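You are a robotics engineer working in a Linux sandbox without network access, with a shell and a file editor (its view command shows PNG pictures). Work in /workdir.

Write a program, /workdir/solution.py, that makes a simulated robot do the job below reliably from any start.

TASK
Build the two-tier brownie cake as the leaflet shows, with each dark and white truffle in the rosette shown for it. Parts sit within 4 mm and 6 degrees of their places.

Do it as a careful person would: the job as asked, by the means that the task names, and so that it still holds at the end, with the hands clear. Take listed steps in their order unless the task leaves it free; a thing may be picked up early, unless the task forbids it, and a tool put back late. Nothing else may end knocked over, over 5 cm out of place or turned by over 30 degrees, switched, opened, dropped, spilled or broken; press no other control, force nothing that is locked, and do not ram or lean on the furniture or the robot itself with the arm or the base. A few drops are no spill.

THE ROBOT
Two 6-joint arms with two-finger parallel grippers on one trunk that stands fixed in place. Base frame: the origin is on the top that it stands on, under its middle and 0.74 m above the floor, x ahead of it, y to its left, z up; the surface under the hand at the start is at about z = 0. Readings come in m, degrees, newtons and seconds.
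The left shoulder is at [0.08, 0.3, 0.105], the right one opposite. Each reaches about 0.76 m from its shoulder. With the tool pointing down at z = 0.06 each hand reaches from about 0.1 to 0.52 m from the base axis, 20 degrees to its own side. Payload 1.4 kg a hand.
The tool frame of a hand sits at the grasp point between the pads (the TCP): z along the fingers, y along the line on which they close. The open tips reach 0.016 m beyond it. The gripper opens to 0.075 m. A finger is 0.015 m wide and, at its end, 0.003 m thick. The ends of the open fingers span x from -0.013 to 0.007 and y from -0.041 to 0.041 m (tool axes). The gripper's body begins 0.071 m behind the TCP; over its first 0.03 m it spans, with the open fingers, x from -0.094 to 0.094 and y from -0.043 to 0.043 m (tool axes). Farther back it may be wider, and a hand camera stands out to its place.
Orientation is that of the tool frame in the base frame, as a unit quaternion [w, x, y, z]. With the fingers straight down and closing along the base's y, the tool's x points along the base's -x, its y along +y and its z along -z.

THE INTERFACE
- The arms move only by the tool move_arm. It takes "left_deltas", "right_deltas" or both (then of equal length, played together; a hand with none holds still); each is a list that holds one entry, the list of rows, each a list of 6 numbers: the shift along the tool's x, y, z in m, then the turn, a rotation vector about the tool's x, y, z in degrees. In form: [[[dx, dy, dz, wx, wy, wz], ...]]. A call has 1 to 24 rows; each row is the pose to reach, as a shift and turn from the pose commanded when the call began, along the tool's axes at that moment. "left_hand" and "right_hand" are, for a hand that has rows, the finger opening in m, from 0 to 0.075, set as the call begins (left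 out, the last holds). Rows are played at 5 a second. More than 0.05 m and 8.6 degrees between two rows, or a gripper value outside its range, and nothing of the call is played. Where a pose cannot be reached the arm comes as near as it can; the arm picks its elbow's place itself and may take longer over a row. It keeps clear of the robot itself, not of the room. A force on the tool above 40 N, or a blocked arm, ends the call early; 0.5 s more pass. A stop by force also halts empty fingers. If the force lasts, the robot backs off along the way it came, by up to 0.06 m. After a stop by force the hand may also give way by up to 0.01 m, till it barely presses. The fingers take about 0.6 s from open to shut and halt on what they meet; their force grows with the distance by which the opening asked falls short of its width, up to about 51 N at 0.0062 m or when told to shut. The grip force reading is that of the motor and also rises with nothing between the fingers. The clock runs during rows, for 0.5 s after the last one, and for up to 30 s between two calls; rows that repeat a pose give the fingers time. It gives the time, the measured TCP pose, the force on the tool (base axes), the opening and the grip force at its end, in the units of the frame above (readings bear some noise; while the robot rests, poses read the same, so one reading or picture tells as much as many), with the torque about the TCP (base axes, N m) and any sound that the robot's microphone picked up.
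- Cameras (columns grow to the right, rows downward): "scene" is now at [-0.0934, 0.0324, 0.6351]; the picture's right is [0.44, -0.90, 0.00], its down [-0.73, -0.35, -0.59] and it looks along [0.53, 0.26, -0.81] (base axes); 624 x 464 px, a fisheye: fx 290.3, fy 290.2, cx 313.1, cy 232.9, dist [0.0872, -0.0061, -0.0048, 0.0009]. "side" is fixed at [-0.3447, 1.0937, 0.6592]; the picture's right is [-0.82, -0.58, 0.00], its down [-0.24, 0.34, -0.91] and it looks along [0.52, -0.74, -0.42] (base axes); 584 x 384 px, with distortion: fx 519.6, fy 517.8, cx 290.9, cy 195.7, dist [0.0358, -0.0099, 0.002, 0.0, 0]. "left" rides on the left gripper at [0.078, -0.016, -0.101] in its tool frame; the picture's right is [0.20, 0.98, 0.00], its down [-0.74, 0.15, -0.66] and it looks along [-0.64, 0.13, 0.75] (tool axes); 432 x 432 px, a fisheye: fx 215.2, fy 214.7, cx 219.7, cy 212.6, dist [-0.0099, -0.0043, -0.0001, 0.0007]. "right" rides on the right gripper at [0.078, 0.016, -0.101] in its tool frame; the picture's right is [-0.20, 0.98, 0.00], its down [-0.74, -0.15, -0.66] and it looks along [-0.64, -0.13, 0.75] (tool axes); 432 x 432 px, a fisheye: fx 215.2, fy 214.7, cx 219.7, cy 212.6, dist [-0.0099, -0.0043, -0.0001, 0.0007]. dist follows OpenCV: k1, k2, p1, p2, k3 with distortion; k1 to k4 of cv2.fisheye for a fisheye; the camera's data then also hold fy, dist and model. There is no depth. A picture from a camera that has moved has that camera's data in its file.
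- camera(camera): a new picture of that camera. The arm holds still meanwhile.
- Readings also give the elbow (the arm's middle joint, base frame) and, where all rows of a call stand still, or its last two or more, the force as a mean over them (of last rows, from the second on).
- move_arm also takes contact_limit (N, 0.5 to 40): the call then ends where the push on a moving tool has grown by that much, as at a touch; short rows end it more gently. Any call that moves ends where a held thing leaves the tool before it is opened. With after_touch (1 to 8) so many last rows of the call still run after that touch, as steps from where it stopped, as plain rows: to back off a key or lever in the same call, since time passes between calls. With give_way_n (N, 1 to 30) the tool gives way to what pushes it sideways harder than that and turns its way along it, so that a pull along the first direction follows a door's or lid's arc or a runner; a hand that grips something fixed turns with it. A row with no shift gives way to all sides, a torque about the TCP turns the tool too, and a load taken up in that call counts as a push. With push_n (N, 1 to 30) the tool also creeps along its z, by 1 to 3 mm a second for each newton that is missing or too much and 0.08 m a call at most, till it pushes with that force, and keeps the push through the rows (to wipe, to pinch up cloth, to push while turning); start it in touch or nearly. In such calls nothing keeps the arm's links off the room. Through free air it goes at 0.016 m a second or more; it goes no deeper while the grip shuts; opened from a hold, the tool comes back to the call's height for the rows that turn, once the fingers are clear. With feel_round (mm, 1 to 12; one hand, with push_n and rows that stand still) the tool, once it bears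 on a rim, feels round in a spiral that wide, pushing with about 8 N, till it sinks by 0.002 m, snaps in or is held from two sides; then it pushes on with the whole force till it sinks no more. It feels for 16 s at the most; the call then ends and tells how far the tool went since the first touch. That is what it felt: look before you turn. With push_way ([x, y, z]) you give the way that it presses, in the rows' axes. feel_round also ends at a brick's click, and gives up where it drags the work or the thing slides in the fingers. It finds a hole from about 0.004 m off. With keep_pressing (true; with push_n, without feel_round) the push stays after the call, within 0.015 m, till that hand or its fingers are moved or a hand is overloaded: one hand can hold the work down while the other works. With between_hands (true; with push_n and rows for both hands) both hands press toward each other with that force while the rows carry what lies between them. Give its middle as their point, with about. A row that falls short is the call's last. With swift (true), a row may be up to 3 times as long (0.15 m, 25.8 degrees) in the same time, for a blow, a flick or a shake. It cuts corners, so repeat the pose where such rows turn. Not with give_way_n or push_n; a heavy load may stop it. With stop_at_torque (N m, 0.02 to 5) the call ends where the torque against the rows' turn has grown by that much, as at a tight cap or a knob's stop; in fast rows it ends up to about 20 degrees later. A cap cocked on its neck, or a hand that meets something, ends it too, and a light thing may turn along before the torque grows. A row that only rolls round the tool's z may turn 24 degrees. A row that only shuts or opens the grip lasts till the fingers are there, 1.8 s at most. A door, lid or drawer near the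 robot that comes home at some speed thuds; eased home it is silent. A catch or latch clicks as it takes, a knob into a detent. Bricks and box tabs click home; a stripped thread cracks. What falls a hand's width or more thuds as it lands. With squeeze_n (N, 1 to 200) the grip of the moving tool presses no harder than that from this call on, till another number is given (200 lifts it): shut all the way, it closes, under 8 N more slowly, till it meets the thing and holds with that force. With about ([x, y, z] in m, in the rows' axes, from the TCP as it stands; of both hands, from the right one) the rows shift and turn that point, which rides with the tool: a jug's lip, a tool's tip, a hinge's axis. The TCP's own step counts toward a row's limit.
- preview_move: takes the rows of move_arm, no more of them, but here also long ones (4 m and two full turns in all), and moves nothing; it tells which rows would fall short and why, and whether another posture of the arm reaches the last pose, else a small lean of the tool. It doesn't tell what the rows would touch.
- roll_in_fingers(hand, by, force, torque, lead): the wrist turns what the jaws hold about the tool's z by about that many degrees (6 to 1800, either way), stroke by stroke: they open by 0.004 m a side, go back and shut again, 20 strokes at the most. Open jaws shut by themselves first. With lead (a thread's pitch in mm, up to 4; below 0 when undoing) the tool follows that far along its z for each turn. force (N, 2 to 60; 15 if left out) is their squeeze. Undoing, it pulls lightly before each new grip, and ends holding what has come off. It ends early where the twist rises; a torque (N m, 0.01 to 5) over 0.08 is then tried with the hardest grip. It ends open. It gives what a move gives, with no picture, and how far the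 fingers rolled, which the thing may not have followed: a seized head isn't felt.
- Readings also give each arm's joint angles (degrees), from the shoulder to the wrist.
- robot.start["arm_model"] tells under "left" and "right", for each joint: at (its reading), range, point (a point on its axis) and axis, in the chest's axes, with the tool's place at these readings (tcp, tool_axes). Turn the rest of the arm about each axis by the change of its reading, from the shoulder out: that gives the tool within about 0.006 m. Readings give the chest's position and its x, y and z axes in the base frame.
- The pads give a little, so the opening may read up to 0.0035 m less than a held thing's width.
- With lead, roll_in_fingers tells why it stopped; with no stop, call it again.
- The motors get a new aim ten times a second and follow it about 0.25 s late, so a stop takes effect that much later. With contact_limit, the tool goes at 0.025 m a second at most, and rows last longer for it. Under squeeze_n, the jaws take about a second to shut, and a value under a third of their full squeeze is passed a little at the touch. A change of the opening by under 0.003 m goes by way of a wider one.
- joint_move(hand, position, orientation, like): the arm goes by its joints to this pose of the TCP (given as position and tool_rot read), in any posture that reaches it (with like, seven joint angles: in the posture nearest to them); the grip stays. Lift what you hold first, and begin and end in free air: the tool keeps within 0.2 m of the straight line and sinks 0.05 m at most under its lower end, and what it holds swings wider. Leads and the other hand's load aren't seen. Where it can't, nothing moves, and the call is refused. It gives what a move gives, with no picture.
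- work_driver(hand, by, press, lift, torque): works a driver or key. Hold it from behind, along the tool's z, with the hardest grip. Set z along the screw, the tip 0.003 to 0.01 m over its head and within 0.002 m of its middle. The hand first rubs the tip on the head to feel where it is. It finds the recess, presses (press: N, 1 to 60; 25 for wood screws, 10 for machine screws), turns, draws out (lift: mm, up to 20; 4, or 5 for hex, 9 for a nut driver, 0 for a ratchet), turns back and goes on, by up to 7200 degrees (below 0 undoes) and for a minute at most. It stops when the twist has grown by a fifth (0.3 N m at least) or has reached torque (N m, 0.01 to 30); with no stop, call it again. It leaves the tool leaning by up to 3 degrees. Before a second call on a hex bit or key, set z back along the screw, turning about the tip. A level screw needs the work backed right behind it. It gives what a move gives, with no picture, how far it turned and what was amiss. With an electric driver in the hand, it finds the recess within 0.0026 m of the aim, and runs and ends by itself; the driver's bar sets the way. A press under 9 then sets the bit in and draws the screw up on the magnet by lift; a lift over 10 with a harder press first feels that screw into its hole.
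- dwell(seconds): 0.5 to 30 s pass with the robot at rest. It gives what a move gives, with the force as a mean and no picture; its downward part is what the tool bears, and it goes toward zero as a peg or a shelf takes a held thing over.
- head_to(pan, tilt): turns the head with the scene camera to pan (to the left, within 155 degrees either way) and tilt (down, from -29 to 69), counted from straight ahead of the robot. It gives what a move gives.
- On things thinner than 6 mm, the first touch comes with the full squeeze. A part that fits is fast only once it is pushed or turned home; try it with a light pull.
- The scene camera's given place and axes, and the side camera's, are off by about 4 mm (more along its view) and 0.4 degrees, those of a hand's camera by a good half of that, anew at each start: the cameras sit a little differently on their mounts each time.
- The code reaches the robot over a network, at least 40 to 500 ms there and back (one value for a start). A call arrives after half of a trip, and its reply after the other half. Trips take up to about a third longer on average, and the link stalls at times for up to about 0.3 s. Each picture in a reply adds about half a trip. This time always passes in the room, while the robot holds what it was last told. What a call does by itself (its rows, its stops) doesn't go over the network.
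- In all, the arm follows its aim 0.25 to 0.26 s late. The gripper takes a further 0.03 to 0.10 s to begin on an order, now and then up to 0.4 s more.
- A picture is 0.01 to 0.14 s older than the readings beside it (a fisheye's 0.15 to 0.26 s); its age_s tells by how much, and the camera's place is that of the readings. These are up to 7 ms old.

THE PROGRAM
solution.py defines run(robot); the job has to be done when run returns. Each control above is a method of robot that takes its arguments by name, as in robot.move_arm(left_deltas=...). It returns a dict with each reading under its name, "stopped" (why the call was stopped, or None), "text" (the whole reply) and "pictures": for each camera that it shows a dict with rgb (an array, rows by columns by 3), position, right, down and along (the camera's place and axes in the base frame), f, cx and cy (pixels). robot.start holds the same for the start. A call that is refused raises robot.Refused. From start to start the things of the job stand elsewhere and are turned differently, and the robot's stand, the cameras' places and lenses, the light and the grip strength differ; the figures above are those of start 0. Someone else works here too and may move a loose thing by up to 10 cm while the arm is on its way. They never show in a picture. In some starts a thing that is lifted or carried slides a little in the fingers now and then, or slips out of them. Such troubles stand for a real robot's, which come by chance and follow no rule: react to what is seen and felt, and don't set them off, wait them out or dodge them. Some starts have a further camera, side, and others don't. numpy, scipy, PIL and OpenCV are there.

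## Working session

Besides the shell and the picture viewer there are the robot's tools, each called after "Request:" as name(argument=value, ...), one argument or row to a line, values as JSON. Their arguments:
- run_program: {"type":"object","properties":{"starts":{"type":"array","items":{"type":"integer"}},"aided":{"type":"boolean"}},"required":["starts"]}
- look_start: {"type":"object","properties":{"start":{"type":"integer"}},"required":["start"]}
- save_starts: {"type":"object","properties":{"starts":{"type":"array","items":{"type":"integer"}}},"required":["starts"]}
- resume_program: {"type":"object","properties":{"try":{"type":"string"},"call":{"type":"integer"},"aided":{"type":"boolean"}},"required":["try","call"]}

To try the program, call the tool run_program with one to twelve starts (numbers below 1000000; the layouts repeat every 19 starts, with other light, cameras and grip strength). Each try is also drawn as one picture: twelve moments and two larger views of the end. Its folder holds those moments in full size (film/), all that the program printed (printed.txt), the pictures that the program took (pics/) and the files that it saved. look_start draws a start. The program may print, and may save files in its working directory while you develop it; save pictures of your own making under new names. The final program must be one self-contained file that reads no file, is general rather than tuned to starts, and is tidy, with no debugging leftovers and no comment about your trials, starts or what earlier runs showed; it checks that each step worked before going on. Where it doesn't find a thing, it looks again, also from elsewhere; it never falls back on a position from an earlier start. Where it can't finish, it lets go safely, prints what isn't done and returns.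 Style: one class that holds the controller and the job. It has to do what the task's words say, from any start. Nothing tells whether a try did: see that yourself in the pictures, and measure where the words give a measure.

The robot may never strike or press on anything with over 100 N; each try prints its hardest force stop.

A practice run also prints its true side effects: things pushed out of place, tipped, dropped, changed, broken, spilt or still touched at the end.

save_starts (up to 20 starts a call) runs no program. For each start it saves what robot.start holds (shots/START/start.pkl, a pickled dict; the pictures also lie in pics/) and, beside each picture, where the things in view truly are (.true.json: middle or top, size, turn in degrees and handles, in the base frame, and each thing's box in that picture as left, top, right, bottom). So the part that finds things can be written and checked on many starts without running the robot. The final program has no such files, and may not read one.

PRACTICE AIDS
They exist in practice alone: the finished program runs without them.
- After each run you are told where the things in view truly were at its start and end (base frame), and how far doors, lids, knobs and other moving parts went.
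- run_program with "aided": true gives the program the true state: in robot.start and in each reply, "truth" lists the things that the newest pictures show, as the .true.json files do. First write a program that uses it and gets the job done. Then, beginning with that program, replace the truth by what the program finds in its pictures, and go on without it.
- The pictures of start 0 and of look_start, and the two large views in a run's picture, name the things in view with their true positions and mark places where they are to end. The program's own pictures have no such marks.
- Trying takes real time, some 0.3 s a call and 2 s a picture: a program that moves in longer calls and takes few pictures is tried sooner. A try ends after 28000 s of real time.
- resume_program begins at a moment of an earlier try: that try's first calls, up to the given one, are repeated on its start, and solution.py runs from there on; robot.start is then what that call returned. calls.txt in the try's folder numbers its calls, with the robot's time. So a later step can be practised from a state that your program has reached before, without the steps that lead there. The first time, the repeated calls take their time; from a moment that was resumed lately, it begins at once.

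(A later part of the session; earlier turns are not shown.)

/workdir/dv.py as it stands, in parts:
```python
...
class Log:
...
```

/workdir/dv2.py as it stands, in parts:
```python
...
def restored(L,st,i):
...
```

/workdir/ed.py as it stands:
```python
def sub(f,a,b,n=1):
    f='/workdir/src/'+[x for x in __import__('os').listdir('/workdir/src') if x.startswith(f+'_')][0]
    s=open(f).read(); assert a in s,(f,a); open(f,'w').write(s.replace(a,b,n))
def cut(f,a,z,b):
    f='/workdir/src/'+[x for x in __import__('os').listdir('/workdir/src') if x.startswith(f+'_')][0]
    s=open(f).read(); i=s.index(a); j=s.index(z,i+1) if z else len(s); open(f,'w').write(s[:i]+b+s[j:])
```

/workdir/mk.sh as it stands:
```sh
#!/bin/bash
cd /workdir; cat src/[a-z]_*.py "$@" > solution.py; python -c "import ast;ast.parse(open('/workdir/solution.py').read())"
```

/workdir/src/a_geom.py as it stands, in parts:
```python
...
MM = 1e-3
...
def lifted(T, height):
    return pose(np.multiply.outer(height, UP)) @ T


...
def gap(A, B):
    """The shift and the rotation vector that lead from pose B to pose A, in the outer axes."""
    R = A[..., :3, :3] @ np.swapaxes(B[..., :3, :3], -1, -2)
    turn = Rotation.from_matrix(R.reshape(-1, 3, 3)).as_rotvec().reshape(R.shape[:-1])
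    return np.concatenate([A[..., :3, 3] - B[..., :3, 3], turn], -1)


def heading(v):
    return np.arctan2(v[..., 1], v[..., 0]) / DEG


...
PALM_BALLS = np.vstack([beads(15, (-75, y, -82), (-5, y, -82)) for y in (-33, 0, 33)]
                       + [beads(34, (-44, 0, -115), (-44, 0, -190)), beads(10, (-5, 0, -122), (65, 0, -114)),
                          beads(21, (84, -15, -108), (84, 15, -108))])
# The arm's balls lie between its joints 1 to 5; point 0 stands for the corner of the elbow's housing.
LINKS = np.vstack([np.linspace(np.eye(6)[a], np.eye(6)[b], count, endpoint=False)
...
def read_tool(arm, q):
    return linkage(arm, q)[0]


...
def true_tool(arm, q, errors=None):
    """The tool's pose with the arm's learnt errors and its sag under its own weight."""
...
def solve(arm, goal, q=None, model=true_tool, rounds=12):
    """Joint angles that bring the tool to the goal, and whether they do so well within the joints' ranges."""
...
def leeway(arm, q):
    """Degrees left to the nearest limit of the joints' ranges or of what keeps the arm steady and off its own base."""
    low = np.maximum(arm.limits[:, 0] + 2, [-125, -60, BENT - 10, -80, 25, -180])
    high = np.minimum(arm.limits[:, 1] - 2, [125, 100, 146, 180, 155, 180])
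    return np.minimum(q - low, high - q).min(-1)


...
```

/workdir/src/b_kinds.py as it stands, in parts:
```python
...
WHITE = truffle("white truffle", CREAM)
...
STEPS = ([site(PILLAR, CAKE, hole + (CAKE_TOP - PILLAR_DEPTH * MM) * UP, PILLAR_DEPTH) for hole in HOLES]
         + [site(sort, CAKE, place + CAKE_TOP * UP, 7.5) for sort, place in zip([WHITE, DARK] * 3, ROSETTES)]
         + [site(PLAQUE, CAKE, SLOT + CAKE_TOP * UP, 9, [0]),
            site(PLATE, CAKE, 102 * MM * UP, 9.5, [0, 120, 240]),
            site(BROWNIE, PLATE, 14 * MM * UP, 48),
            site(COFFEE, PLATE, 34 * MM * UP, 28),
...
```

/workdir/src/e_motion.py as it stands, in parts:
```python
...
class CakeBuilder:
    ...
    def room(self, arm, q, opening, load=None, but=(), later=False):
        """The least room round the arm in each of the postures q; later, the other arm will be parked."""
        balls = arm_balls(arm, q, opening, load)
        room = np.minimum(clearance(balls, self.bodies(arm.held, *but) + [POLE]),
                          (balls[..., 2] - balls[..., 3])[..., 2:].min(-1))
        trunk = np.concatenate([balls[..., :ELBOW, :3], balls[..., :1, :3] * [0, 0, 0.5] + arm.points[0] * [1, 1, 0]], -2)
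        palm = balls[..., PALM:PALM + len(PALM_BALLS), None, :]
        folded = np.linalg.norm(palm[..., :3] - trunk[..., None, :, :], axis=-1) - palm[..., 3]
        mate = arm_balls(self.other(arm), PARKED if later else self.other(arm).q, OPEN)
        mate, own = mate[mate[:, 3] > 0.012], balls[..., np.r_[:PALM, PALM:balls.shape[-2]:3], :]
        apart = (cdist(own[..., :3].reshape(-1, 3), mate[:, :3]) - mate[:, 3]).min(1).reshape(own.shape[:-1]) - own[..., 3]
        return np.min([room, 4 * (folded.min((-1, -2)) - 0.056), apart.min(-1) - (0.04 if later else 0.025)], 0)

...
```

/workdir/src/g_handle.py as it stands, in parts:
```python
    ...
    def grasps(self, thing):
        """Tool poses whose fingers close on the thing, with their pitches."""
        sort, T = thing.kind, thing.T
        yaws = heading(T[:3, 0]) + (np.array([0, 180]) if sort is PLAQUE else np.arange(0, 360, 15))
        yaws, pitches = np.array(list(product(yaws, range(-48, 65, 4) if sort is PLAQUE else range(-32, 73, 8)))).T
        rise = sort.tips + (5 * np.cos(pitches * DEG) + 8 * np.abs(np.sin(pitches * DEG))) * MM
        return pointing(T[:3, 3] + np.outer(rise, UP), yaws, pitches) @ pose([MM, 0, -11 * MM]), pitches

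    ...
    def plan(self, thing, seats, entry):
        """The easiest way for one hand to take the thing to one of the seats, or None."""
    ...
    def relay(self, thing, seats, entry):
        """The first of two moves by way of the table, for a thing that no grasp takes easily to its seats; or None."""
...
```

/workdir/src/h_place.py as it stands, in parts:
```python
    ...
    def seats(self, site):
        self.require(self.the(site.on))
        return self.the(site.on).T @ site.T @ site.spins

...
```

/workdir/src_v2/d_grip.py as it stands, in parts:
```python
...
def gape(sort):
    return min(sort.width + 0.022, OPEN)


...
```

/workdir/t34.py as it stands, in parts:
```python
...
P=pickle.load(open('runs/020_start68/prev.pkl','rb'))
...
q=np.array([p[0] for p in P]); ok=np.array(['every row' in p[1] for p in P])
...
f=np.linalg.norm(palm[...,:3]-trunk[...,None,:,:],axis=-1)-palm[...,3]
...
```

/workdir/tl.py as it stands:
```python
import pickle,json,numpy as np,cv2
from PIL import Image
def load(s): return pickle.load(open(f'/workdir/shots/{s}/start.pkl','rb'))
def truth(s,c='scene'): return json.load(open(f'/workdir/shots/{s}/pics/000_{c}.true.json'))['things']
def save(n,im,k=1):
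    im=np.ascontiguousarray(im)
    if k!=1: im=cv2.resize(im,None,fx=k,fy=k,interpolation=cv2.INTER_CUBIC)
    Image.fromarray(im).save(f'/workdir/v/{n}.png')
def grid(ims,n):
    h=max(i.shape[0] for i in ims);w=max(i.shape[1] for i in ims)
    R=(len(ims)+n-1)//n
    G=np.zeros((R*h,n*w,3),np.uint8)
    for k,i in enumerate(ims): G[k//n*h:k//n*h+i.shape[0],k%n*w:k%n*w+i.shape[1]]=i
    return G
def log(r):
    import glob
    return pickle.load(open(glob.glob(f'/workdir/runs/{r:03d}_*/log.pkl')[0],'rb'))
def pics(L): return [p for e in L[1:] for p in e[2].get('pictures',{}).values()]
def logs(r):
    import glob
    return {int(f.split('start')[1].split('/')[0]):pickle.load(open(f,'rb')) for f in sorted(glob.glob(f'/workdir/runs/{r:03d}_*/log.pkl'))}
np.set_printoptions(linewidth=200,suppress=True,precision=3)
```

View /workdir/start0/pics/000_side.png

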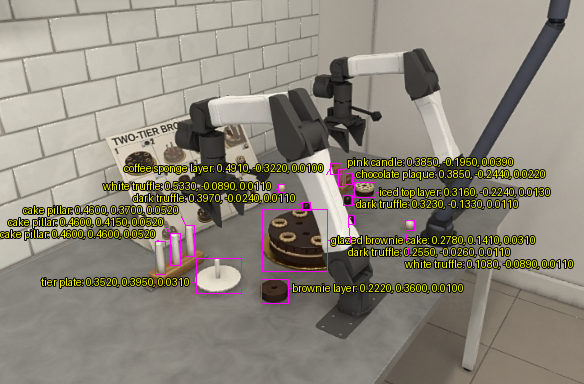

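```bash
cd /workdir && cat > t35.py <<'E'
exec(open('t34.py').read().split("fm=f.min")[0])
body=f[:,:22].min(1)*1e3   # per trunk idx
cam=f[:,22:].min((1,2))*1e3
print(body.shape)
for m0 in (60,64,66,68,70,72,74):
  for m1 in (50,56,62,68):
    pred=(body[:,0]>m0)&(body[:,1:].min(1)>m1)
    print(m0,m1,'false free',(pred&~ok).sum(),'missed',(~pred&ok).sum())
pred=(body[:,0]>70)&(body[:,1:].min(1)>56)
for k in np.flatnonzero(pred&~ok): print(q[k],body[k],cam[k].round(),P[k][1][60:120])
print()
for k in np.flatnonzero(~pred&ok): print(q[k],body[k],cam[k].round())
E
python t35.py
```

```text
(500, 8)
60 50 false free 65 missed 5
60 56 false free 65 missed 5
60 62 false free 63 missed 5
60 68 false free 57 missed 5
64 50 false free 49 missed 12
64 56 false free 49 missed 12
64 62 false free 49 missed 12
64 68 false free 48 missed 12
66 50 false free 46 missed 19
66 56 false free 46 missed 19
66 62 false free 46 missed 19
66 68 false free 46 missed 19
68 50 false free 41 missed 22
68 56 false free 41 missed 22
68 62 false free 41 missed 22
68 68 false free 41 missed 22
70 50 false free 38 missed 28
70 56 false free 38 missed 28
70 62 false free 38 missed 28
70 68 false free 38 missed 28
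72 50 false free 34 missed 34
72 56 false free 34 missed 34
72 62 false free 34 missed 34
72 68 false free 34 missed 34
74 50 false free 32 missed 44
74 56 false free 32 missed 44
74 62 false free 32 missed 44
74 68 false free 32 missed 44
[ -5.  -41.4 144.5  54.2  79.3 -24. ] [ 86.2 103.5 128.8 149.8 166.  187.5 213.  129.4] 18.0 t the robot's body; short by 0.028 m and 7.0 degrees; no cle
[  0.4  -6.8 131.5  78.6  90.2  -0.4] [ 97.8  95.  104.6 124.1 150.1 180.  200.1 140.9] 28.0 t the robot's body; short by 0.007 m and 1.0 degrees; no cle
[  2.1 -37.2 150.6  47.2  96.7  18.3] [ 83.  107.9 127.2 141.5 162.1 187.3 215.7 114.8] 2.0 t the robot's body; short by 0.016 m and 3.0 degrees; no cle
[ -8.5  -2.1 137.   70.4  87.2   5.8] [ 87.3  93.5 111.2 136.5 165.3 183.  204.3 119.6] 15.0 t the robot's body; short by 0.005 m and 1.0 degrees; no cle
[  0.3 -22.3 142.3  53.3  89.8  -1.8] [105.3 121.5 145.2 156.8 171.2 191.1 215.1 138.2] 18.0 t the robot's body; short by 0.028 m and 1.0 degrees; no cle
[ 19.9   7.3 136.8  70.3  96.9 -10. ] [ 85.1  91.4 109.4 134.9 164.8 183.7 204.8 111.3] 20.0 t the robot's body; short by 0.021 m and 5.0 degrees; no cle
[ -0.3 -17.8 141.6  60.8  90.    0.5] [ 88.3 102.8 126.2 150.9 166.  185.6 209.5 122.2] 8.0 t the robot's body; short by 0.035 m and 1.0 degrees; no cle
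[  4.2 -36.8 139.4  69.7  86.5 -24.3] [ 70.1  76.9  96.9 124.4 155.8 179.7 202.6 120.7] 28.0 t the robot's body; short by 0.024 m and 4.0 degrees; no cle
[ 10.2  -0.7 134.9  74.9  93.4  -6. ] [ 88.1  89.9 104.2 127.4 155.8 181.6 201.6 124.1] 17.0 t the robot's body; short by 0.022 m and 4.0 degrees; no cle
[  1.2 -30.9 141.2  67.3  89.9  -3.6] [ 73.8  85.6 108.3 137.1 160.7 180.1 203.9 119.5] 8.0 t the robot's body; short by 0.038 m and 1.0 degrees; no cle
[ -1.1 -43.6 142.2  64.1  85.8 -13.3] [ 75.4  87.9 111.  139.9 161.4 181.4 205.8 123.7] 4.0 t the robot's body; short by 0.035 m and 5.0 degrees; no cle
[  3.1 -32.8 141.8  67.5  89.4  -9.5] [ 70.2  81.6 104.4 133.4 159.3 179.2 203.4 115.9] 6.0 t the robot's body; short by 0.041 m and 3.0 degrees; no cle
[ 14.9  -4.1 131.3  79.4  95.3 -10.5] [ 93.9  89.9  98.9 118.5 144.6 174.7 199.6 136.7] 29.0 t the robot's body; short by 0.004 m and 1.0 degrees; no cle
[ -10.9  -31.1  137.8   81.3   68.6 -111.1] [ 70.6  73.2  86.4 107.5 134.4 165.2 193.5 120.8] 128.0 t the robot's body; short by 0.003 m and 2.0 degrees; no cle
[  2.9 -19.2 132.5  70.4  90.4  -6.5] [107.1 109.3 122.3 143.4 169.9 187.6 206.2 151.2] 29.0 t the robot's body; short by 0.004 m and 0.0 degrees; no cle
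[ 21.2   2.2 132.8  81.7  96.8  -9.1] [ 84.5  79.6  89.1 109.8 137.2 168.2 196.9 125.6] 22.0 t the robot's body; short by 0.016 m and 4.0 degrees; no cle
[  1.3 -29.  138.2  65.1  89.4  -6. ] [ 92.8 102.4 121.9 147.7 168.  185.3 207.3 137.5] 17.0 t the robot's body; short by 0.024 m and 1.0 degrees; no cle
[ -0.5  -5.6 136.3  72.   89.9   0.3] [ 87.3  92.1 108.7 133.3 162.6 182.2 203.1 124. ] 16.0 t the robot's body; short by 0.019 m and 2.0 degrees; no cle
[  4.5  -8.4 134.9  76.1  91.4  -3.3] [ 86.3  87.3 101.3 124.3 152.8 180.2 200.3 128.1] 17.0 t the robot's body; short by 0.024 m and 3.0 degrees; no cle
[  6.  -17.9 138.3  64.9  91.1 -11.9] [ 90.1  99.5 119.3 145.6 168.5 185.8 207.8 128.7] 19.0 t the robot's body; short by 0.024 m and 3.0 degrees; no cle
[  5.3 -13.3 137.5  59.3  90.8 -13.9] [106.2 116.6 136.1 161.6 174.9 191.6 213.  139.2] 30.0 t the robot's body; short by 0.016 m and 2.0 degrees; no cle
[ -1.2 -46.4 144.8  60.5  87.3  -7. ] [ 74.   92.3 118.6 142.9 160.  181.8 207.5 121.3] -6.0 t the robot's body; short by 0.041 m and 6.0 degrees; no cle
[ 10.1  11.2 133.6  72.2  93.8  -5. ] [ 99.7 102.4 116.4 138.6 166.  185.9 205.  124.9] 24.0 t the robot's body; short by 0.012 m and 2.0 degrees; no cle
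[ 13.1 -16.8 141.2  61.   92.7 -26.8] [ 79.6  93.6 117.2 146.3 166.7 186.  209.6 114.5] 39.0 t the robot's body; short by 0.02 m and 4.0 degrees; no clea
[  0.8 -34.5 139.8  65.1  88.8  -6.8] [ 85.2  96.5 117.4 144.5 165.  183.4 206.4 131.9] 11.0 t the robot's body; short by 0.029 m and 2.0 degrees; no cle
[-35.1   2.3 136.1  79.3  79.   13.9] [ 70.2  68.7  83.  107.6 137.7 170.6 197.2 110.3] 26.0 t the robot's body; short by 0.013 m and 5.0 degrees; no cle
[  9.4  -5.1 139.2  67.6  92.9  -7.3] [ 82.3  91.8 112.3 139.4 164.9 182.8 205.4 113.6] 15.0 t the robot's body; short by 0.035 m and 5.0 degrees; no cle
[  7.4 -27.4 142.2  61.6  87.9 -30.5] [ 72.8  87.3 111.8 141.7 163.9 184.  208.3 114. ] 39.0 t the robot's body; short by 0.022 m and 5.0 degrees; no cle
[ -1.9 -45.3 144.4  58.9  85.8 -10.3] [ 80.   96.7 122.  145.8 162.  183.5 209.  125.6] -1.0 t the robot's body; short by 0.038 m and 6.0 degrees; no cle
[ -0.  -32.9 143.2  56.1  89.9  -0.2] [ 92.9 109.9 134.7 151.7 166.8 187.4 212.1 132.9] 11.0 t the robot's body; short by 0.031 m and 3.0 degrees; no cle
[  9.9 -14.4 138.9  60.5  92.  -22.5] [ 92.9 104.5 125.6 152.7 171.4 189.  211.3 127.1] 37.0 t the robot's body; short by 0.016 m and 3.0 degrees; no cle
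[ 38.5  10.7 134.6  78.3 104.8 -15. ] [ 78.1  76.7  89.8 113.1 142.1 174.2 199.2 111.9] 34.0 t the robot's body; short by 0.006 m and 3.0 degrees; no cle
[ -3.9 -11.  140.   67.1  88.9   3.7] [ 81.2  91.8 113.2 140.8 163.8 182.3 205.3 116. ] 12.0 t the robot's body; short by 0.027 m and 2.0 degrees; no cle
[  2.1 -25.2 142.6  54.4  87.5 -16.8] [ 95.4 111.6 135.7 154.9 169.6 189.7 214.  130.6] 21.0 t the robot's body; short by 0.029 m and 4.0 degrees; no cle
[ -1.1 -15.7 141.4  61.3  89.8   1.8] [ 88.1 102.2 125.4 150.8 166.  185.5 209.3 120.9] 8.0 t the robot's body; short by 0.033 m and 1.0 degrees; no cle
[  2.7 -26.5 138.7  60.2  87.3 -19.5] [ 95.9 106.9 127.3 153.8 171.3 189.  211.2 137.3] 29.0 t the robot's body; short by 0.018 m and 3.0 degrees; no cle
[  0.3 -36.8 141.3  56.6  91.2   3.4] [ 99.7 114.6 137.6 155.8 169.5 188.9 212.5 143.3] 17.0 t the robot's body; short by 0.017 m and 2.0 degrees; no cle
[  8.3 -21.9 138.8  68.6  91.4 -14.3] [ 77.8  85.9 105.8 132.9 163.7 181.8 204.3 121.1] 18.0 t the robot's body; short by 0.027 m and 4.0 degrees; no cle

[ -5.5 -38.6 145.8  67.   92.   18.8] [ 49.2  65.4  92.9 125.3 152.8 175.3 201.8  96. ] 8.0
[ 47.1  -7.1 143.6  65.9 114.4 -45.1] [ 69.1  78.7 100.4 128.9 158.8 180.  205.4 102.5] 92.0
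[ 38.6 -26.8 142.8  69.8 107.2 -71.3] [ 69.4  80.8 101.6 127.9 155.3 176.5 201.5 112. ] 126.0
[-37.9 -30.8 147.7  62.5  67.6  91.6] [ 60.8  84.3 113.7 133.8 153.9 177.9 205.4  96. ] 129.0
[ -8.7 -34.6 138.7  71.3  95.7  50.8] [ 66.5  72.1  91.6 119.2 150.8 179.1 201.5 118.1] 78.0
[  6.6 -47.5 147.1  61.7 103.1  34. ] [ 53.9  72.8 101.2 133.8 155.  178.5 205.6 100.9] 28.0
[-14.7 -28.6 146.8  62.1  91.1 106.8] [ 62.3  82.2 110.5 136.1 155.2 178.5 205.4  99.3] 129.0
[ 20.4 -17.7 143.6  62.4  95.2 -31.8] [ 64.1  80.5 106.8 138.  161.2 182.2 207.3  99.4] 46.0
[ 39.5 -29.7 141.3  74.2 105.2 -68.8] [ 66.3  73.4  91.7 117.2 147.4 174.1 198.2 113.7] 123.0
[ 42.  -22.3 146.1  64.7 111.1 -67.6] [ 68.2  83.4 106.2 134.6 155.  177.9 204.7 103. ] 119.0
[  0.1 -37.8 146.1  58.5  97.2  28.1] [ 65.7  85.1 112.9 142.3 159.7 182.3 208.7 107.7] 26.0
[-11.2 -23.1 144.   66.9  88.1  13.9] [ 58.7  73.4  99.3 130.4 156.5 177.8 203.2  99. ] 6.0
[  4.5 -32.4 142.3  64.2  81.1 -56.3] [ 65.8  80.1 105.  135.4 161.4 181.6 206.  111. ] 83.0
[-20.2 -12.2 142.3  70.1  85.   13.3] [ 58.7  70.1  94.1 124.3 156.4 177.1 201.6  96.8] 8.0
[ -8.5 -28.2 146.2  58.5  96.2  60.2] [ 64.9  86.1 114.9 142.2 159.7 182.4 208.9 100.7] 90.0
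[  0.3 -32.2 141.2  75.3 104.5 106.6] [ 64.2  71.7  90.9 116.8 147.3 172.9 196.9 113.1] 124.0
[ -0.3 -32.1 142.7  71.4  75.2 -97.9] [ 64.1  76.6  99.7 128.4 153.  174.9 199.8 109.3] 119.0
[ -3.1 -40.2 141.   70.8  92.4  16. ] [ 64.7  72.4  93.5 122.  154.1 176.9 200.7 115.5] 8.0
[-46.8 -20.2 141.9  72.7  67.2  56.5] [ 69.   74.   90.4 115.9 146.3 175.1 199.6 111.2] 116.0
[-35.3  -8.5 142.7  65.3  76.7  33. ] [ 63.   76.5 101.2 131.5 160.6 181.1 205.7  96.1] 59.0
[ 37.  -16.9 143.8  64.5 106.  -54. ] [ 68.7  80.7 104.  133.3 159.2 180.5 205.8 105.5] 105.0
[ -7.9 -36.  147.3  65.7  91.1  20.2] [ 45.   64.2  93.6 127.  151.6 175.1 202.4  89.1] 9.0
[ 26.4 -17.8 141.6  66.8  98.  -36.6] [ 63.3  74.8  98.3 128.  160.8 180.6 204.7 104. ] 63.0
[-12.2 -26.8 141.2  70.9  88.3  17.6] [ 61.   69.8  91.9 121.1 153.7 177.1 200.9 107.9] 14.0
[-12.4 -22.9 142.6  67.1  87.8  17.7] [ 62.3  75.3  99.7 130.  158.7 179.  203.6 103.9] 16.0
[ 24.  -21.9 143.3  62.7  96.1 -56.4] [ 69.6  84.1 108.9 139.  161.4 182.2 207.1 107.6] 101.0
[-31.2  -7.1 140.3  68.4  78.9  26. ] [ 66.9  76.6  98.7 127.4 159.7 180.9 204.2 102.6] 44.0
[-16.1 -15.2 142.3  68.9  86.1  13.6] [ 61.5  73.6  97.6 127.7 157.9 178.1 202.5 100. ] 10.0
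```

```bash
cd /workdir && cat > t36.py <<'E'
exec(open('t34.py').read().split("fm=f.min")[0])
body=f[:,:22].min((1,2))*1e3; cam=f[:,22:].min((1,2))*1e3
T=read_tool(arm,q); r=T[:,0,3]-.06
pred=(body>71)&(cam>41)
print('false free',(pred&~ok).sum())
for k in np.argsort(r)[:140]:
    if ok[k]: 
        z=T[k,:3,2]; print('r %.0f z %.0f'%(r[k]*1e3,T[k,2,3]*1e3),'zaxis',(z*100).round(),q[k],'body %.0f cam %.0f'%(body[k],cam[k]),pred[k])
E
python t36.py
```

```text
false free 0
r 72 z 42 zaxis [-29.  20. -93.] [-20.2 -12.2 142.3  70.1  85.   13.3] body 59 cam 8 False
r 72 z 61 zaxis [-34.  10. -94.] [-10.  -13.1 138.1  75.4  87.5   6.7] body 73 cam 7 False
r 74 z 74 zaxis [-71.  28. -64.] [-14.9  15.5 128.9  85.2  84.7   4.5] body 92 cam 27 False
r 78 z 76 zaxis [-22.   7. -97.] [ -9.6 -20.6 136.4  77.3  87.9   8.9] body 76 cam 13 False
r 78 z 42 zaxis [-24.  14. -96.] [-16.1 -15.2 142.3  68.9  86.1  13.6] body 61 cam 10 False
r 79 z 74 zaxis [-40.  23. -89.] [-17.5  -6.2 133.4  79.9  84.6  10.5] body 81 cam 23 False
r 80 z 57 zaxis [-69. -28. -66.] [ 14.5  17.8 129.1  81.3  95.6  -5. ] body 98 cam 30 False
r 81 z 44 zaxis [-54.  29. -79.] [-17.8   8.9 133.7  74.8  83.6   8.2] body 91 cam 23 False
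r 81 z 48 zaxis [-44.  50. -75.] [-31.3   9.5 135.3  75.3  78.7  13.1] body 80 cam 27 False
r 84 z 42 zaxis [-13.   6. -99.] [-11.2 -23.1 144.   66.9  88.1  13.9] body 59 cam 6 False
r 84 z 71 zaxis [-28.   9. -96.] [ -9.  -14.6 135.2  76.3  87.6   7.9] body 83 cam 16 False
r 85 z 71 zaxis [-47.  33. -82.] [-21.6   2.4 131.6  80.6  82.2  11.2] body 86 cam 28 False
r 85 z 67 zaxis [-50.  12. -86.] [ -8.2   0.6 131.1  79.2  87.1   4.8] body 95 cam 28 False
r 86 z 51 zaxis [-35.  28. -89.] [-22.1  -4.2 136.9  73.   82.7  14.8] body 76 cam 22 False
r 87 z 59 zaxis [  -8.    5. -100.] [-12.2 -26.8 141.2  70.9  88.3  17.6] body 61 cam 14 False
r 87 z 43 zaxis [   5.   -3. -100.] [ -7.9 -36.  147.3  65.7  91.1  20.2] body 45 cam 9 False
r 88 z 41 zaxis [-28.  71. -65.] [-45.2  16.6 136.8  73.8  72.2  15.8] body 75 cam 33 False
r 88 z 65 zaxis [-50.  53. -68.] [-29.8  13.7 130.4  81.5  77.8  11.7] body 88 cam 33 False
r 90 z 52 zaxis [ 10.  -4. -99.] [ -5.5 -38.6 145.8  67.   92.   18.8] body 49 cam 8 False
r 90 z 35 zaxis [-62.  45. -64.] [-22.8  23.4 129.2  76.5  80.1   8.4] body 105 cam 38 False
r 91 z 45 zaxis [-44.  16. -88.] [-11.4   0.9 134.4  72.2  85.9   7.9] body 94 cam 22 False
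r 92 z 46 zaxis [-11.   6. -99.] [-12.4 -22.9 142.6  67.1  87.8  17.7] body 62 cam 16 False
r 92 z 57 zaxis [-39.  42. -82.] [-28.    3.8 133.7  76.3  79.1  15.8] body 84 cam 35 False
r 94 z 67 zaxis [-54. -48. -69.] [ 25.9  14.8 128.2  82.6 101.4 -11. ] body 95 cam 37 False
r 95 z 75 zaxis [ 14.  -5. -99.] [ -3.1 -40.2 141.   70.8  92.4  16. ] body 65 cam 8 False
r 96 z 44 zaxis [-53.   0. -85.] [ -0.1   7.3 131.   73.9  90.    0. ] body 108 cam 32 False
r 96 z 32 zaxis [-38.  39. -84.] [-26.3   6.4 136.1  69.4  79.5  16.4] body 87 cam 33 False
r 96 z 31 zaxis [-39. -61. -69.] [ 35.5  18.6 133.9  72.2 105.6 -15.3] body 92 cam 39 False
r 97 z 35 zaxis [-53. -15. -83.] [  8.7   9.6 131.8  71.8  93.6  -5.5] body 108 cam 30 False
r 97 z 65 zaxis [-46.  24. -86.] [-15.2   2.3 130.   78.2  83.9  10.2] body 97 cam 34 False
r 97 z 58 zaxis [-45.  53. -72.] [-30.3  13.1 130.5  79.   76.6  14.2] body 91 cam 40 False
```

```bash
cd /workdir && cat > p1.py <<'E'
from ed import *
sub('e',"""        folded = np.linalg.norm(palm[..., :3] - trunk[..., None, :, :], axis=-1) - palm[..., 3]
""","""        folded = np.linalg.norm(palm[..., :3] - trunk[..., None, :, :], axis=-1) - palm[..., 3] - FOLD[:, None]
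""")
sub('e',"4 * (folded.min((-1, -2)) - 0.056)","4 * folded.min((-1, -2))")
sub('a',"# The arm's balls lie between","FOLD = np.where(PALM_BALLS[:, 0] > 0, 0.040, 0.071)      # how far they must keep from the upper arm's middle\n# The arm's balls lie between")
sub('a',"[125, 100, 146, 180, 155, 180]","[125, 100, 155, 180, 155, 180]")
sub('g',"range(-32, 73, 8)","range(-56, 73, 8)")
E
python p1.py && ./mk.sh dev_base.py && cat > t31.py <<'E'
from dv2 import *
np.set_printoptions(linewidth=220,suppress=True,precision=1)
L=Log(18,68); b=restored(L,68,250); t=[t for t in b.things if t.kind is WHITE and t.site is None][0]; print(t.T[:3,3]*1e3)
poses,pitches=b.grasps(t); arm=b.arms[1]
stack=np.stack([lifted(poses,h) for h in (2*MM,.022,.045)],1); q,good=solve(arm,stack); ok=np.abs(gap(stack,true_tool(arm,q))).max((1,2))<1e-3
print(ok.sum(),good.all(1).sum())
lw=leeway(arm,q).min(1)
rm=np.array([b.room(arm,q[k],gape(WHITE),but=[t],later=True) for k in range(len(q))])
for k in sorted(np.flatnonzero(ok&(lw>-8)),key=lambda k:-rm[k].min())[:14]: print(heading(poses[k,:3,1]).round()-90,pitches[k],q[k,0],q[k,2],'lw %.1f'%(lw[k]),rm[k]*1e3)
site=[s for s in STEPS if s.kind is WHITE][-1]
p=b.plan(t,b.seats(site),site.entry); print(p and (p.arm.name,p.pitch,p.cost))
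p=b.relay(t,b.seats(site),site.entry); print(p and (p.arm.name,p.pitch,p.cost))
E
python t31.py; cat dv.py | head -30
```

```text
[ 149.6 -349.9    0. ]
408 155
30.0 -32.0 [  4.3   6.3 136.5  69.5 104.  -19. ] [  4.2   0.5 130.9  80.7 104.  -19.1] lw 5.3 [12.6 21.5 32.2]
-90.0 -32.0 [-62.2   5.6 137.1  69.2  76.5  27.5] [-62.2  -0.2 131.5  80.5  76.5  27.6] lw 5.5 [12.6 23.6 35.9]
45.0 -40.0 [ 15.4  11.2 137.8  70.  109.2 -20.4] [ 15.3   4.3 133.1  81.4 109.3 -20.5] lw 4.6 [12.4 23.1 13.6]
30.0 -40.0 [  6.2  14.9 133.3  72.3 105.8 -15.5] [  6.1   8.4 128.9  83.1 105.8 -15.6] lw 2.9 [12.4 24.6 20.1]
-90.0 -40.0 [-64.2  14.2 134.   71.9  74.7  23.8] [-64.2   7.7 129.6  82.8  74.6  23.9] lw 3.2 [12.4 25.7 23. ]
-105.0 -40.0 [-73.5  10.3 138.6  69.6  71.2  28.7] [-73.4   3.4 133.9  81.1  71.2  28.8] lw 4.9 [12.4 19.5 12.3]
-30.0 -40.0 [-29.   21.3 124.8  77.   90.2   4.2] [-29.   15.4 120.8  86.9  90.2   4.2] lw -0.9 [12.4 10.3 11.7]
30.0 -24.0 [  1.7  -2.4 139.6  67.  101.7 -23. ] [  1.7  -7.4 133.   78.5 101.8 -23. ] lw 7.5 [10.2 17.6 29.9]
-90.0 -24.0 [-59.5  -3.1 140.2  66.8  78.9  31.6] [-59.5  -8.1 133.5  78.4  78.8  31.7] lw 7.6 [ 7.4 14.9 29.1]
-75.0 -40.0 [-55.3  17.2 130.2  73.9  78.3  18.9] [-55.2  11.  125.9  84.4  78.3  18.9] lw 1.6 [ 6.3 10.   6.9]
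15.0 -40.0 [ -2.8  17.7 129.6  74.3 102.1 -10.6] [ -2.8  11.5 125.4  84.6 102.1 -10.6] lw 1.4 [5.5 8.  4.7]
-45.0 -40.0 [-37.7  20.8 125.5  76.6  86.1   9. ] [-37.7  14.9 121.4  86.5  86.1   9.1] lw -0.5 [12.4  3.5  4.1]
-15.0 -40.0 [-20.3  20.9 125.3  76.7  94.2  -0.7] [-20.3  15.  121.2  86.6  94.2  -0.7] lw -0.6 [12.4  2.9  3.5]
-60.0 -40.0 [-46.4  19.4 127.3  75.5  82.2  13.9] [-46.4  13.4 123.2  85.7  82.2  14. ] lw 0.3 [6.3 1.1 0.1]
None
('right', np.float64(-24.0), np.float64(4.179267528669932))
import glob,pickle,sys
exec(''.join(open(f).read() for f in sorted(glob.glob('/workdir/src/[a-z]_*.py'))))
import tl; from tl import save,grid
KINDS={k.name:k for k in(RACK,HOLDER,LEAFLET,SOCKETS,CAKE,PILLAR,PLATE,BROWNIE,COFFEE,ICED,CANDLE,PLAQUE,DARK,WHITE)}
class Log:
    def __init__(s,r,st=None):
        f=sorted(glob.glob(f'/workdir/runs/{r:03d}_start{"*" if st is None else st}/log.pkl'))[0]; s.L=pickle.load(open(f,'rb')); s.dir=f[:-8]
        s.calls=[e[1] for e in s.L if e[0]=='call']; s.views={e[1]['id']:e[1] for e in s.L if e[0]=='view'}; s.matches=[e[1] for e in s.L if e[0]=='match']
        for m in s.matches: m['bodies']=[Record(planes=b[0].astype(float),middle=b[1],radius=b[2]) if type(b) is tuple else b for b in m['bodies']]
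    def view(s,i,T=None,bodies=None):
        v=s.views[i]; rgb=v['rgb']
        return Record(id=i,rgb=rgb,tone=cv2.GaussianBlur(rgb.astype(np.float32),(0,0),.7),blind=np.unpackbits(v['blind'])[:rgb[...,0].size].reshape(rgb.shape[:2]),T=v['T'] if T is None else T,
            focus=v['focus'],centre=v['centre'],bend=v['bend'],bodies=(hand_bodies(v['tool'],v['width']) if v['arm'] else []) if bodies is None else bodies,tool=v['tool'],name=v['arm'],source=v['source'],hue=hues(cv2.GaussianBlur(rgb.astype(np.float32),(0,0),.7),v.get('grey',128)))
    def mv(s,m): return [s.view(*a) for a in m['views']]
    def redo(s,m,**k):
        a={n:m[n] for n in('guess','doubt','bodies','reach','spins','pivot','margin')}; a.update(k); return match(s.mv(m),KINDS[m['kind']],**a)
def over(v,sort,T,bodies=(),size=320,flip=True,text='',dots=True,pad=1.25,margin=1.5*MM,gamma=.75):
    P=carry(T,np.vstack([o[0] for o in sort.outlines]) if sort is not CAKE else lathe((100,55))); u=project(v,P); c=(u.min(0)+u.max(0))/2; r=max(np.ptp(u,axis=0).max()/2*pad,14); k=size/2/r*(-1 if flip and v.name else 1)
    A=np.array([[k,0,size/2-k*c[0]],[0,k,size/2-k*c[1]]]); im=cv2.warpAffine((255*(v.rgb/255.)**gamma).astype(np.uint8),A,(size,size),flags=cv2.INTER_CUBIC)
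    if dots:
        try:
            for p in outline(v,sort,T,list(bodies),margin).pixels: cv2.circle(im,tuple(((p-c)*k*16+size*8).astype(int).tolist()),14,(0,255,0),-1,cv2.LINE_AA,4)
        except Exception as e: pass
    cv2.putText(im,text,(2,12),0,.42,(255,255,0),1,cv2.LINE_AA); return im
def show(L,ms,name='m',n=6,size=300,**k):
    ims=[]
    for m in ms:
        v=L.mv(m)[-1]; ims.append(over(v,KINDS[m['kind']],m['T'],m['bodies'],size,text='%d %s s%.2f h%.2f'%(v.id,m['kind'][:7],m['score'],m['share']),margin=m['margin'],**k))
    save(name,grid(ims,n))
NAMES = {'glazed brownie cake': CAKE, 'cake pillar': PILLAR, 'tier plate': PLATE, 'brownie layer': BROWNIE, 'coffee sponge layer': COFFEE,
```

```bash
cd /workdir && sed -i 's/range(-56, 73, 8)/range(-48, 73, 8)/' src/g_handle.py && cat sd && ./sd 18 59 1 | cut -c1-170 | head -90
```

```text
#!/bin/bash
# sd run start maxlevel [from to]
f=$(ls -d /workdir/runs/$(printf %03d $1)_start$2)/said.txt
awk -v L=${3:-1} -v A=${4:-0} -v B=${5:-99999} '{ if (match($0,/^[0-9]\[[0-9]+/)) {l=substr($0,1,1); n=substr($0,3,RLENGTH-2)+0; s=substr($0,2)} else s=$0; if (l<=L && n>=A && n<=B) print s}' $f | sed -E 's/ +/ /g; s/\[ /[/g; s/ \]/]/g; s/\. / /g; s/\.\]/]/g; s/ [0-9]+s\]/]/' | cut -c1-${W:-170}
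[36] cake not seen 0.37 1.00
[44] GONE tier plate [86.9 584 0]
[64] cake not seen 0.40 1.00
[76] cake not seen 0.35 1.00
[84] cake not seen 0.33 1.00
[92] cake not seen 0.31 1.00
[100] cake not seen 0.34 1.00
[109] cake not seen 0.44 1.00
[117] cake not seen 0.45 1.00
[125] cake not seen 0.46 1.00
[129] === pillar left pitch 32.0 cost 2.7
[157] seat [3.6 -0.2 -0.4]
[162] CHECK pillar [-0.7 0.4 -1 0.2 -2.6 -0.1] s0.68 h0.59 TRUE [1 0 -0] tilt 0 yaw -145.0
[165] CHECK pillar [0.6 -0.2 0.2 -0.3 0.3 0] s0.92 h0.59 TRUE [-0 -1 -0] tilt 0 yaw -145.0
[170] cake not seen 0.42 0.90
[176] cake not seen 0.45 0.90
[182] cake not seen 0.42 0.90
[188] cake not seen 0.43 0.90
[194] cake not seen 0.41 0.90
[200] cake not seen 0.44 0.90
[208] cake not seen 0.49 0.90
[214] cake not seen 0.43 0.90
[220] cake not seen 0.44 0.90
[223] === pillar left pitch 32.0 cost 2.7
[246] seat [3.4 0.7 0.1]
[251] CHECK pillar [0.6 0.5 0.7 0.4 0.3 0.1] s1.00 h0.60 TRUE [-1 0 0] tilt 0 yaw -130.0
[255] cake not seen 0.43 0.87
[261] cake not seen 0.42 0.88
[267] cake not seen 0.46 0.88
[273] cake not seen 0.43 0.88
[279] cake not seen 0.44 0.88
[285] cake not seen 0.42 0.88
[293] cake not seen 0.45 0.87
[299] cake not seen 0.45 0.87
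[305] cake not seen 0.44 0.87
[308] === pillar left pitch 32.0 cost 4.1
[334] seat [2.7 -0.6 -0]
[339] CHECK pillar [0.5 0.1 0.4 0.3 0.6 0.1] s1.00 h0.60 TRUE [0 0 -0] tilt 0 yaw -145.0
[343] cake not seen 0.47 0.77
[349] cake not seen 0.46 0.77
[355] cake not seen 0.44 0.77
[361] cake not seen 0.45 0.77
[367] cake not seen 0.46 0.77
[373] cake not seen 0.44 0.77
[381] cake not seen 0.47 0.77
[387] cake not seen 0.47 0.77
[393] cake not seen 0.46 0.77
[396] === white truffle left pitch 8.0 cost 2.1
[415] seat [0.9 -0.3 1.3]
[420] CHECK white truffle [1.4 -1.2 0.4 0.7 0.3 0.2] s1.00 h0.50 TRUE [-2 -0 0] tilt 0 yaw 143.0
[425] cake not seen 0.49 0.71
[431] cake not seen 0.49 0.71
[437] cake not seen 0.46 0.72
[443] cake not seen 0.48 0.71
[449] cake not seen 0.50 0.70
[455] cake not seen 0.48 0.71
[463] cake not seen 0.46 0.72
[469] cake not seen 0.45 0.70
[475] cake not seen 0.45 0.72
[478] === dark truffle left pitch 8.0 cost 2.0
[503] seat [1.5 -0.7 -0.2]
[508] CHECK dark truffle [-0.1 -0.5 -0.2 0.2 -0.1 0.1] s0.76 h0.50 TRUE [-2 0 0] tilt 0 yaw 94.0
[513] cake not seen 0.45 0.63
[519] cake not seen 0.43 0.65
[525] cake not seen 0.46 0.64
[531] cake not seen 0.42 0.64
[537] cake not seen 0.43 0.63
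[543] cake not seen 0.47 0.63
[551] cake not seen 0.47 0.59
[557] cake not seen 0.48 0.57
[563] cake not seen 0.45 0.62
[566] === white truffle left pitch 8.0 cost 2.4
[590] seat [0.5 -0.2 -0.8]
[595] CHECK white truffle [1.3 0.1 0.4 0.5 0.2 0.1] s0.96 h0.51 TRUE [-2 1 0] tilt 0 yaw 45.0
[600] cake not seen 0.50 0.49
[606] cake not seen 0.50 0.49
[612] cake not seen 0.47 0.50
[630] cake not seen 0.49 0.53
[633] === dark truffle left pitch 8.0 cost 2.6
[654] seat [1.2 0.1 1.1]
[659] CHECK dark truffle [0.3 1.1 0.7 -0.3 0.5 0.1] s0.88 h0.51 TRUE [-1 -1 -0] tilt 0 yaw -73.0
[659] === white truffle left pitch 16.0 cost 2.7
[679] seat [1.1 0.2 -0.8]
[684] CHECK white truffle [1.6 0.1 0.9 -0.2 0.2 -0] s0.96 h0.50 TRUE [-3 -1 -0] tilt 0 yaw 161.0
[684] === dark truffle left pitch 8.0 cost 2.5
[703] seat [2.1 0.3 0.5]
[708] CHECK dark truffle [0.6 0.5 -0.1 -0.5 -0.6 -0.2] s0.77 h0.50 TRUE [-2 1 -0] tilt 0 yaw -82.0
[708] === RELAY plaque right pitch 16.0 cost 2.1 [295 -0]
[731] === plaque left pitch 0.0 cost 2.1
[755] seat [0.6 -0.2 0.5]
```

```bash
cd /workdir && cat vm.py && python vm.py 18 59 36:cake:0 64:cake:0 76:cake:0 109:cake:0 170:cake:0 200:cake:0 && python - <<'E'
from dv2 import *
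L=Log(18,59)
ims=[L.views[i]['rgb'] for i in sorted(L.views) if i in(36,64,76,109,170,200)]
save('a',grid(ims,3))
print([ (t[0],(t[1][:3,3]*1e3).round()) for t in L.views[64]['things'] if t[1] is not None])
E
```

```text
from dv2 import *
import sys
# vm.py run start id:kind ...
L=Log(int(sys.argv[1]),int(sys.argv[2])); ims=[]
for a in sys.argv[3:]:
    a=a.split(':'); i=int(a[0]); i=min(L.views,key=lambda j:abs(j-i))
    if len(a)==1: r=L.views[i]['rgb']; r=r[::-1,::-1] if L.views[i]['arm'] else r[40:464,100:524]; im=cv2.resize(r,(312,312),interpolation=cv2.INTER_AREA); cv2.putText(im,str(i),(2,12),0,.42,(255,255,0),1); ims.append(im); continue
    ms=[m for m in L.matches if m['views'][0][0]==i and m['kind'].startswith(a[1])]; ms=ms if len(a)>2 and a[2]=='*' else [ms[int(a[2]) if len(a)>2 and a[2] else -1]]
    for m in ms: ims.append(over(L.mv(m)[0],KINDS[m['kind']],m['T'],m['bodies'],312,text='%d %s s%.2f h%.2f'%(i,m['kind'][:7],m['score'],m['share']),margin=m['margin'],pad=float(a[3]) if len(a)>3 else 1.4,gamma=.85))
save('m',grid(ims,min(6,len(ims))))
[('leaflet', array([557., 465.,   0.])), ('cake', array([355., 313.,   0.])), ('pillar rack', array([469., 617.,   0.])), ('candle holder', array([388.,   6.,   0.])), ('coffee sponge layer', array([606.,  67.,   0.])), ('iced top layer', array([251., 124.,   0.])), ('brownie layer', array([322., 764.,   0.])), ('white truffle', array([371., 150.,   0.])), ('dark truffle', array([485., 156.,   0.])), ('white truffle', array([315., -77.,   0.])), ('dark truffle', array([510., 335.,   0.])), ('white truffle', array([288., -21.,   0.])), ('dark truffle', array([109.,  56.,   0.])), ('pillar', array([468., 572.,   4.])), ('pillar', array([469., 617.,   4.])), ('pillar', array([469., 662.,   4.])), ('candle', array([388.,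   6.,   4.])), ('plaque', array([388., -43.,   4.]))]
```

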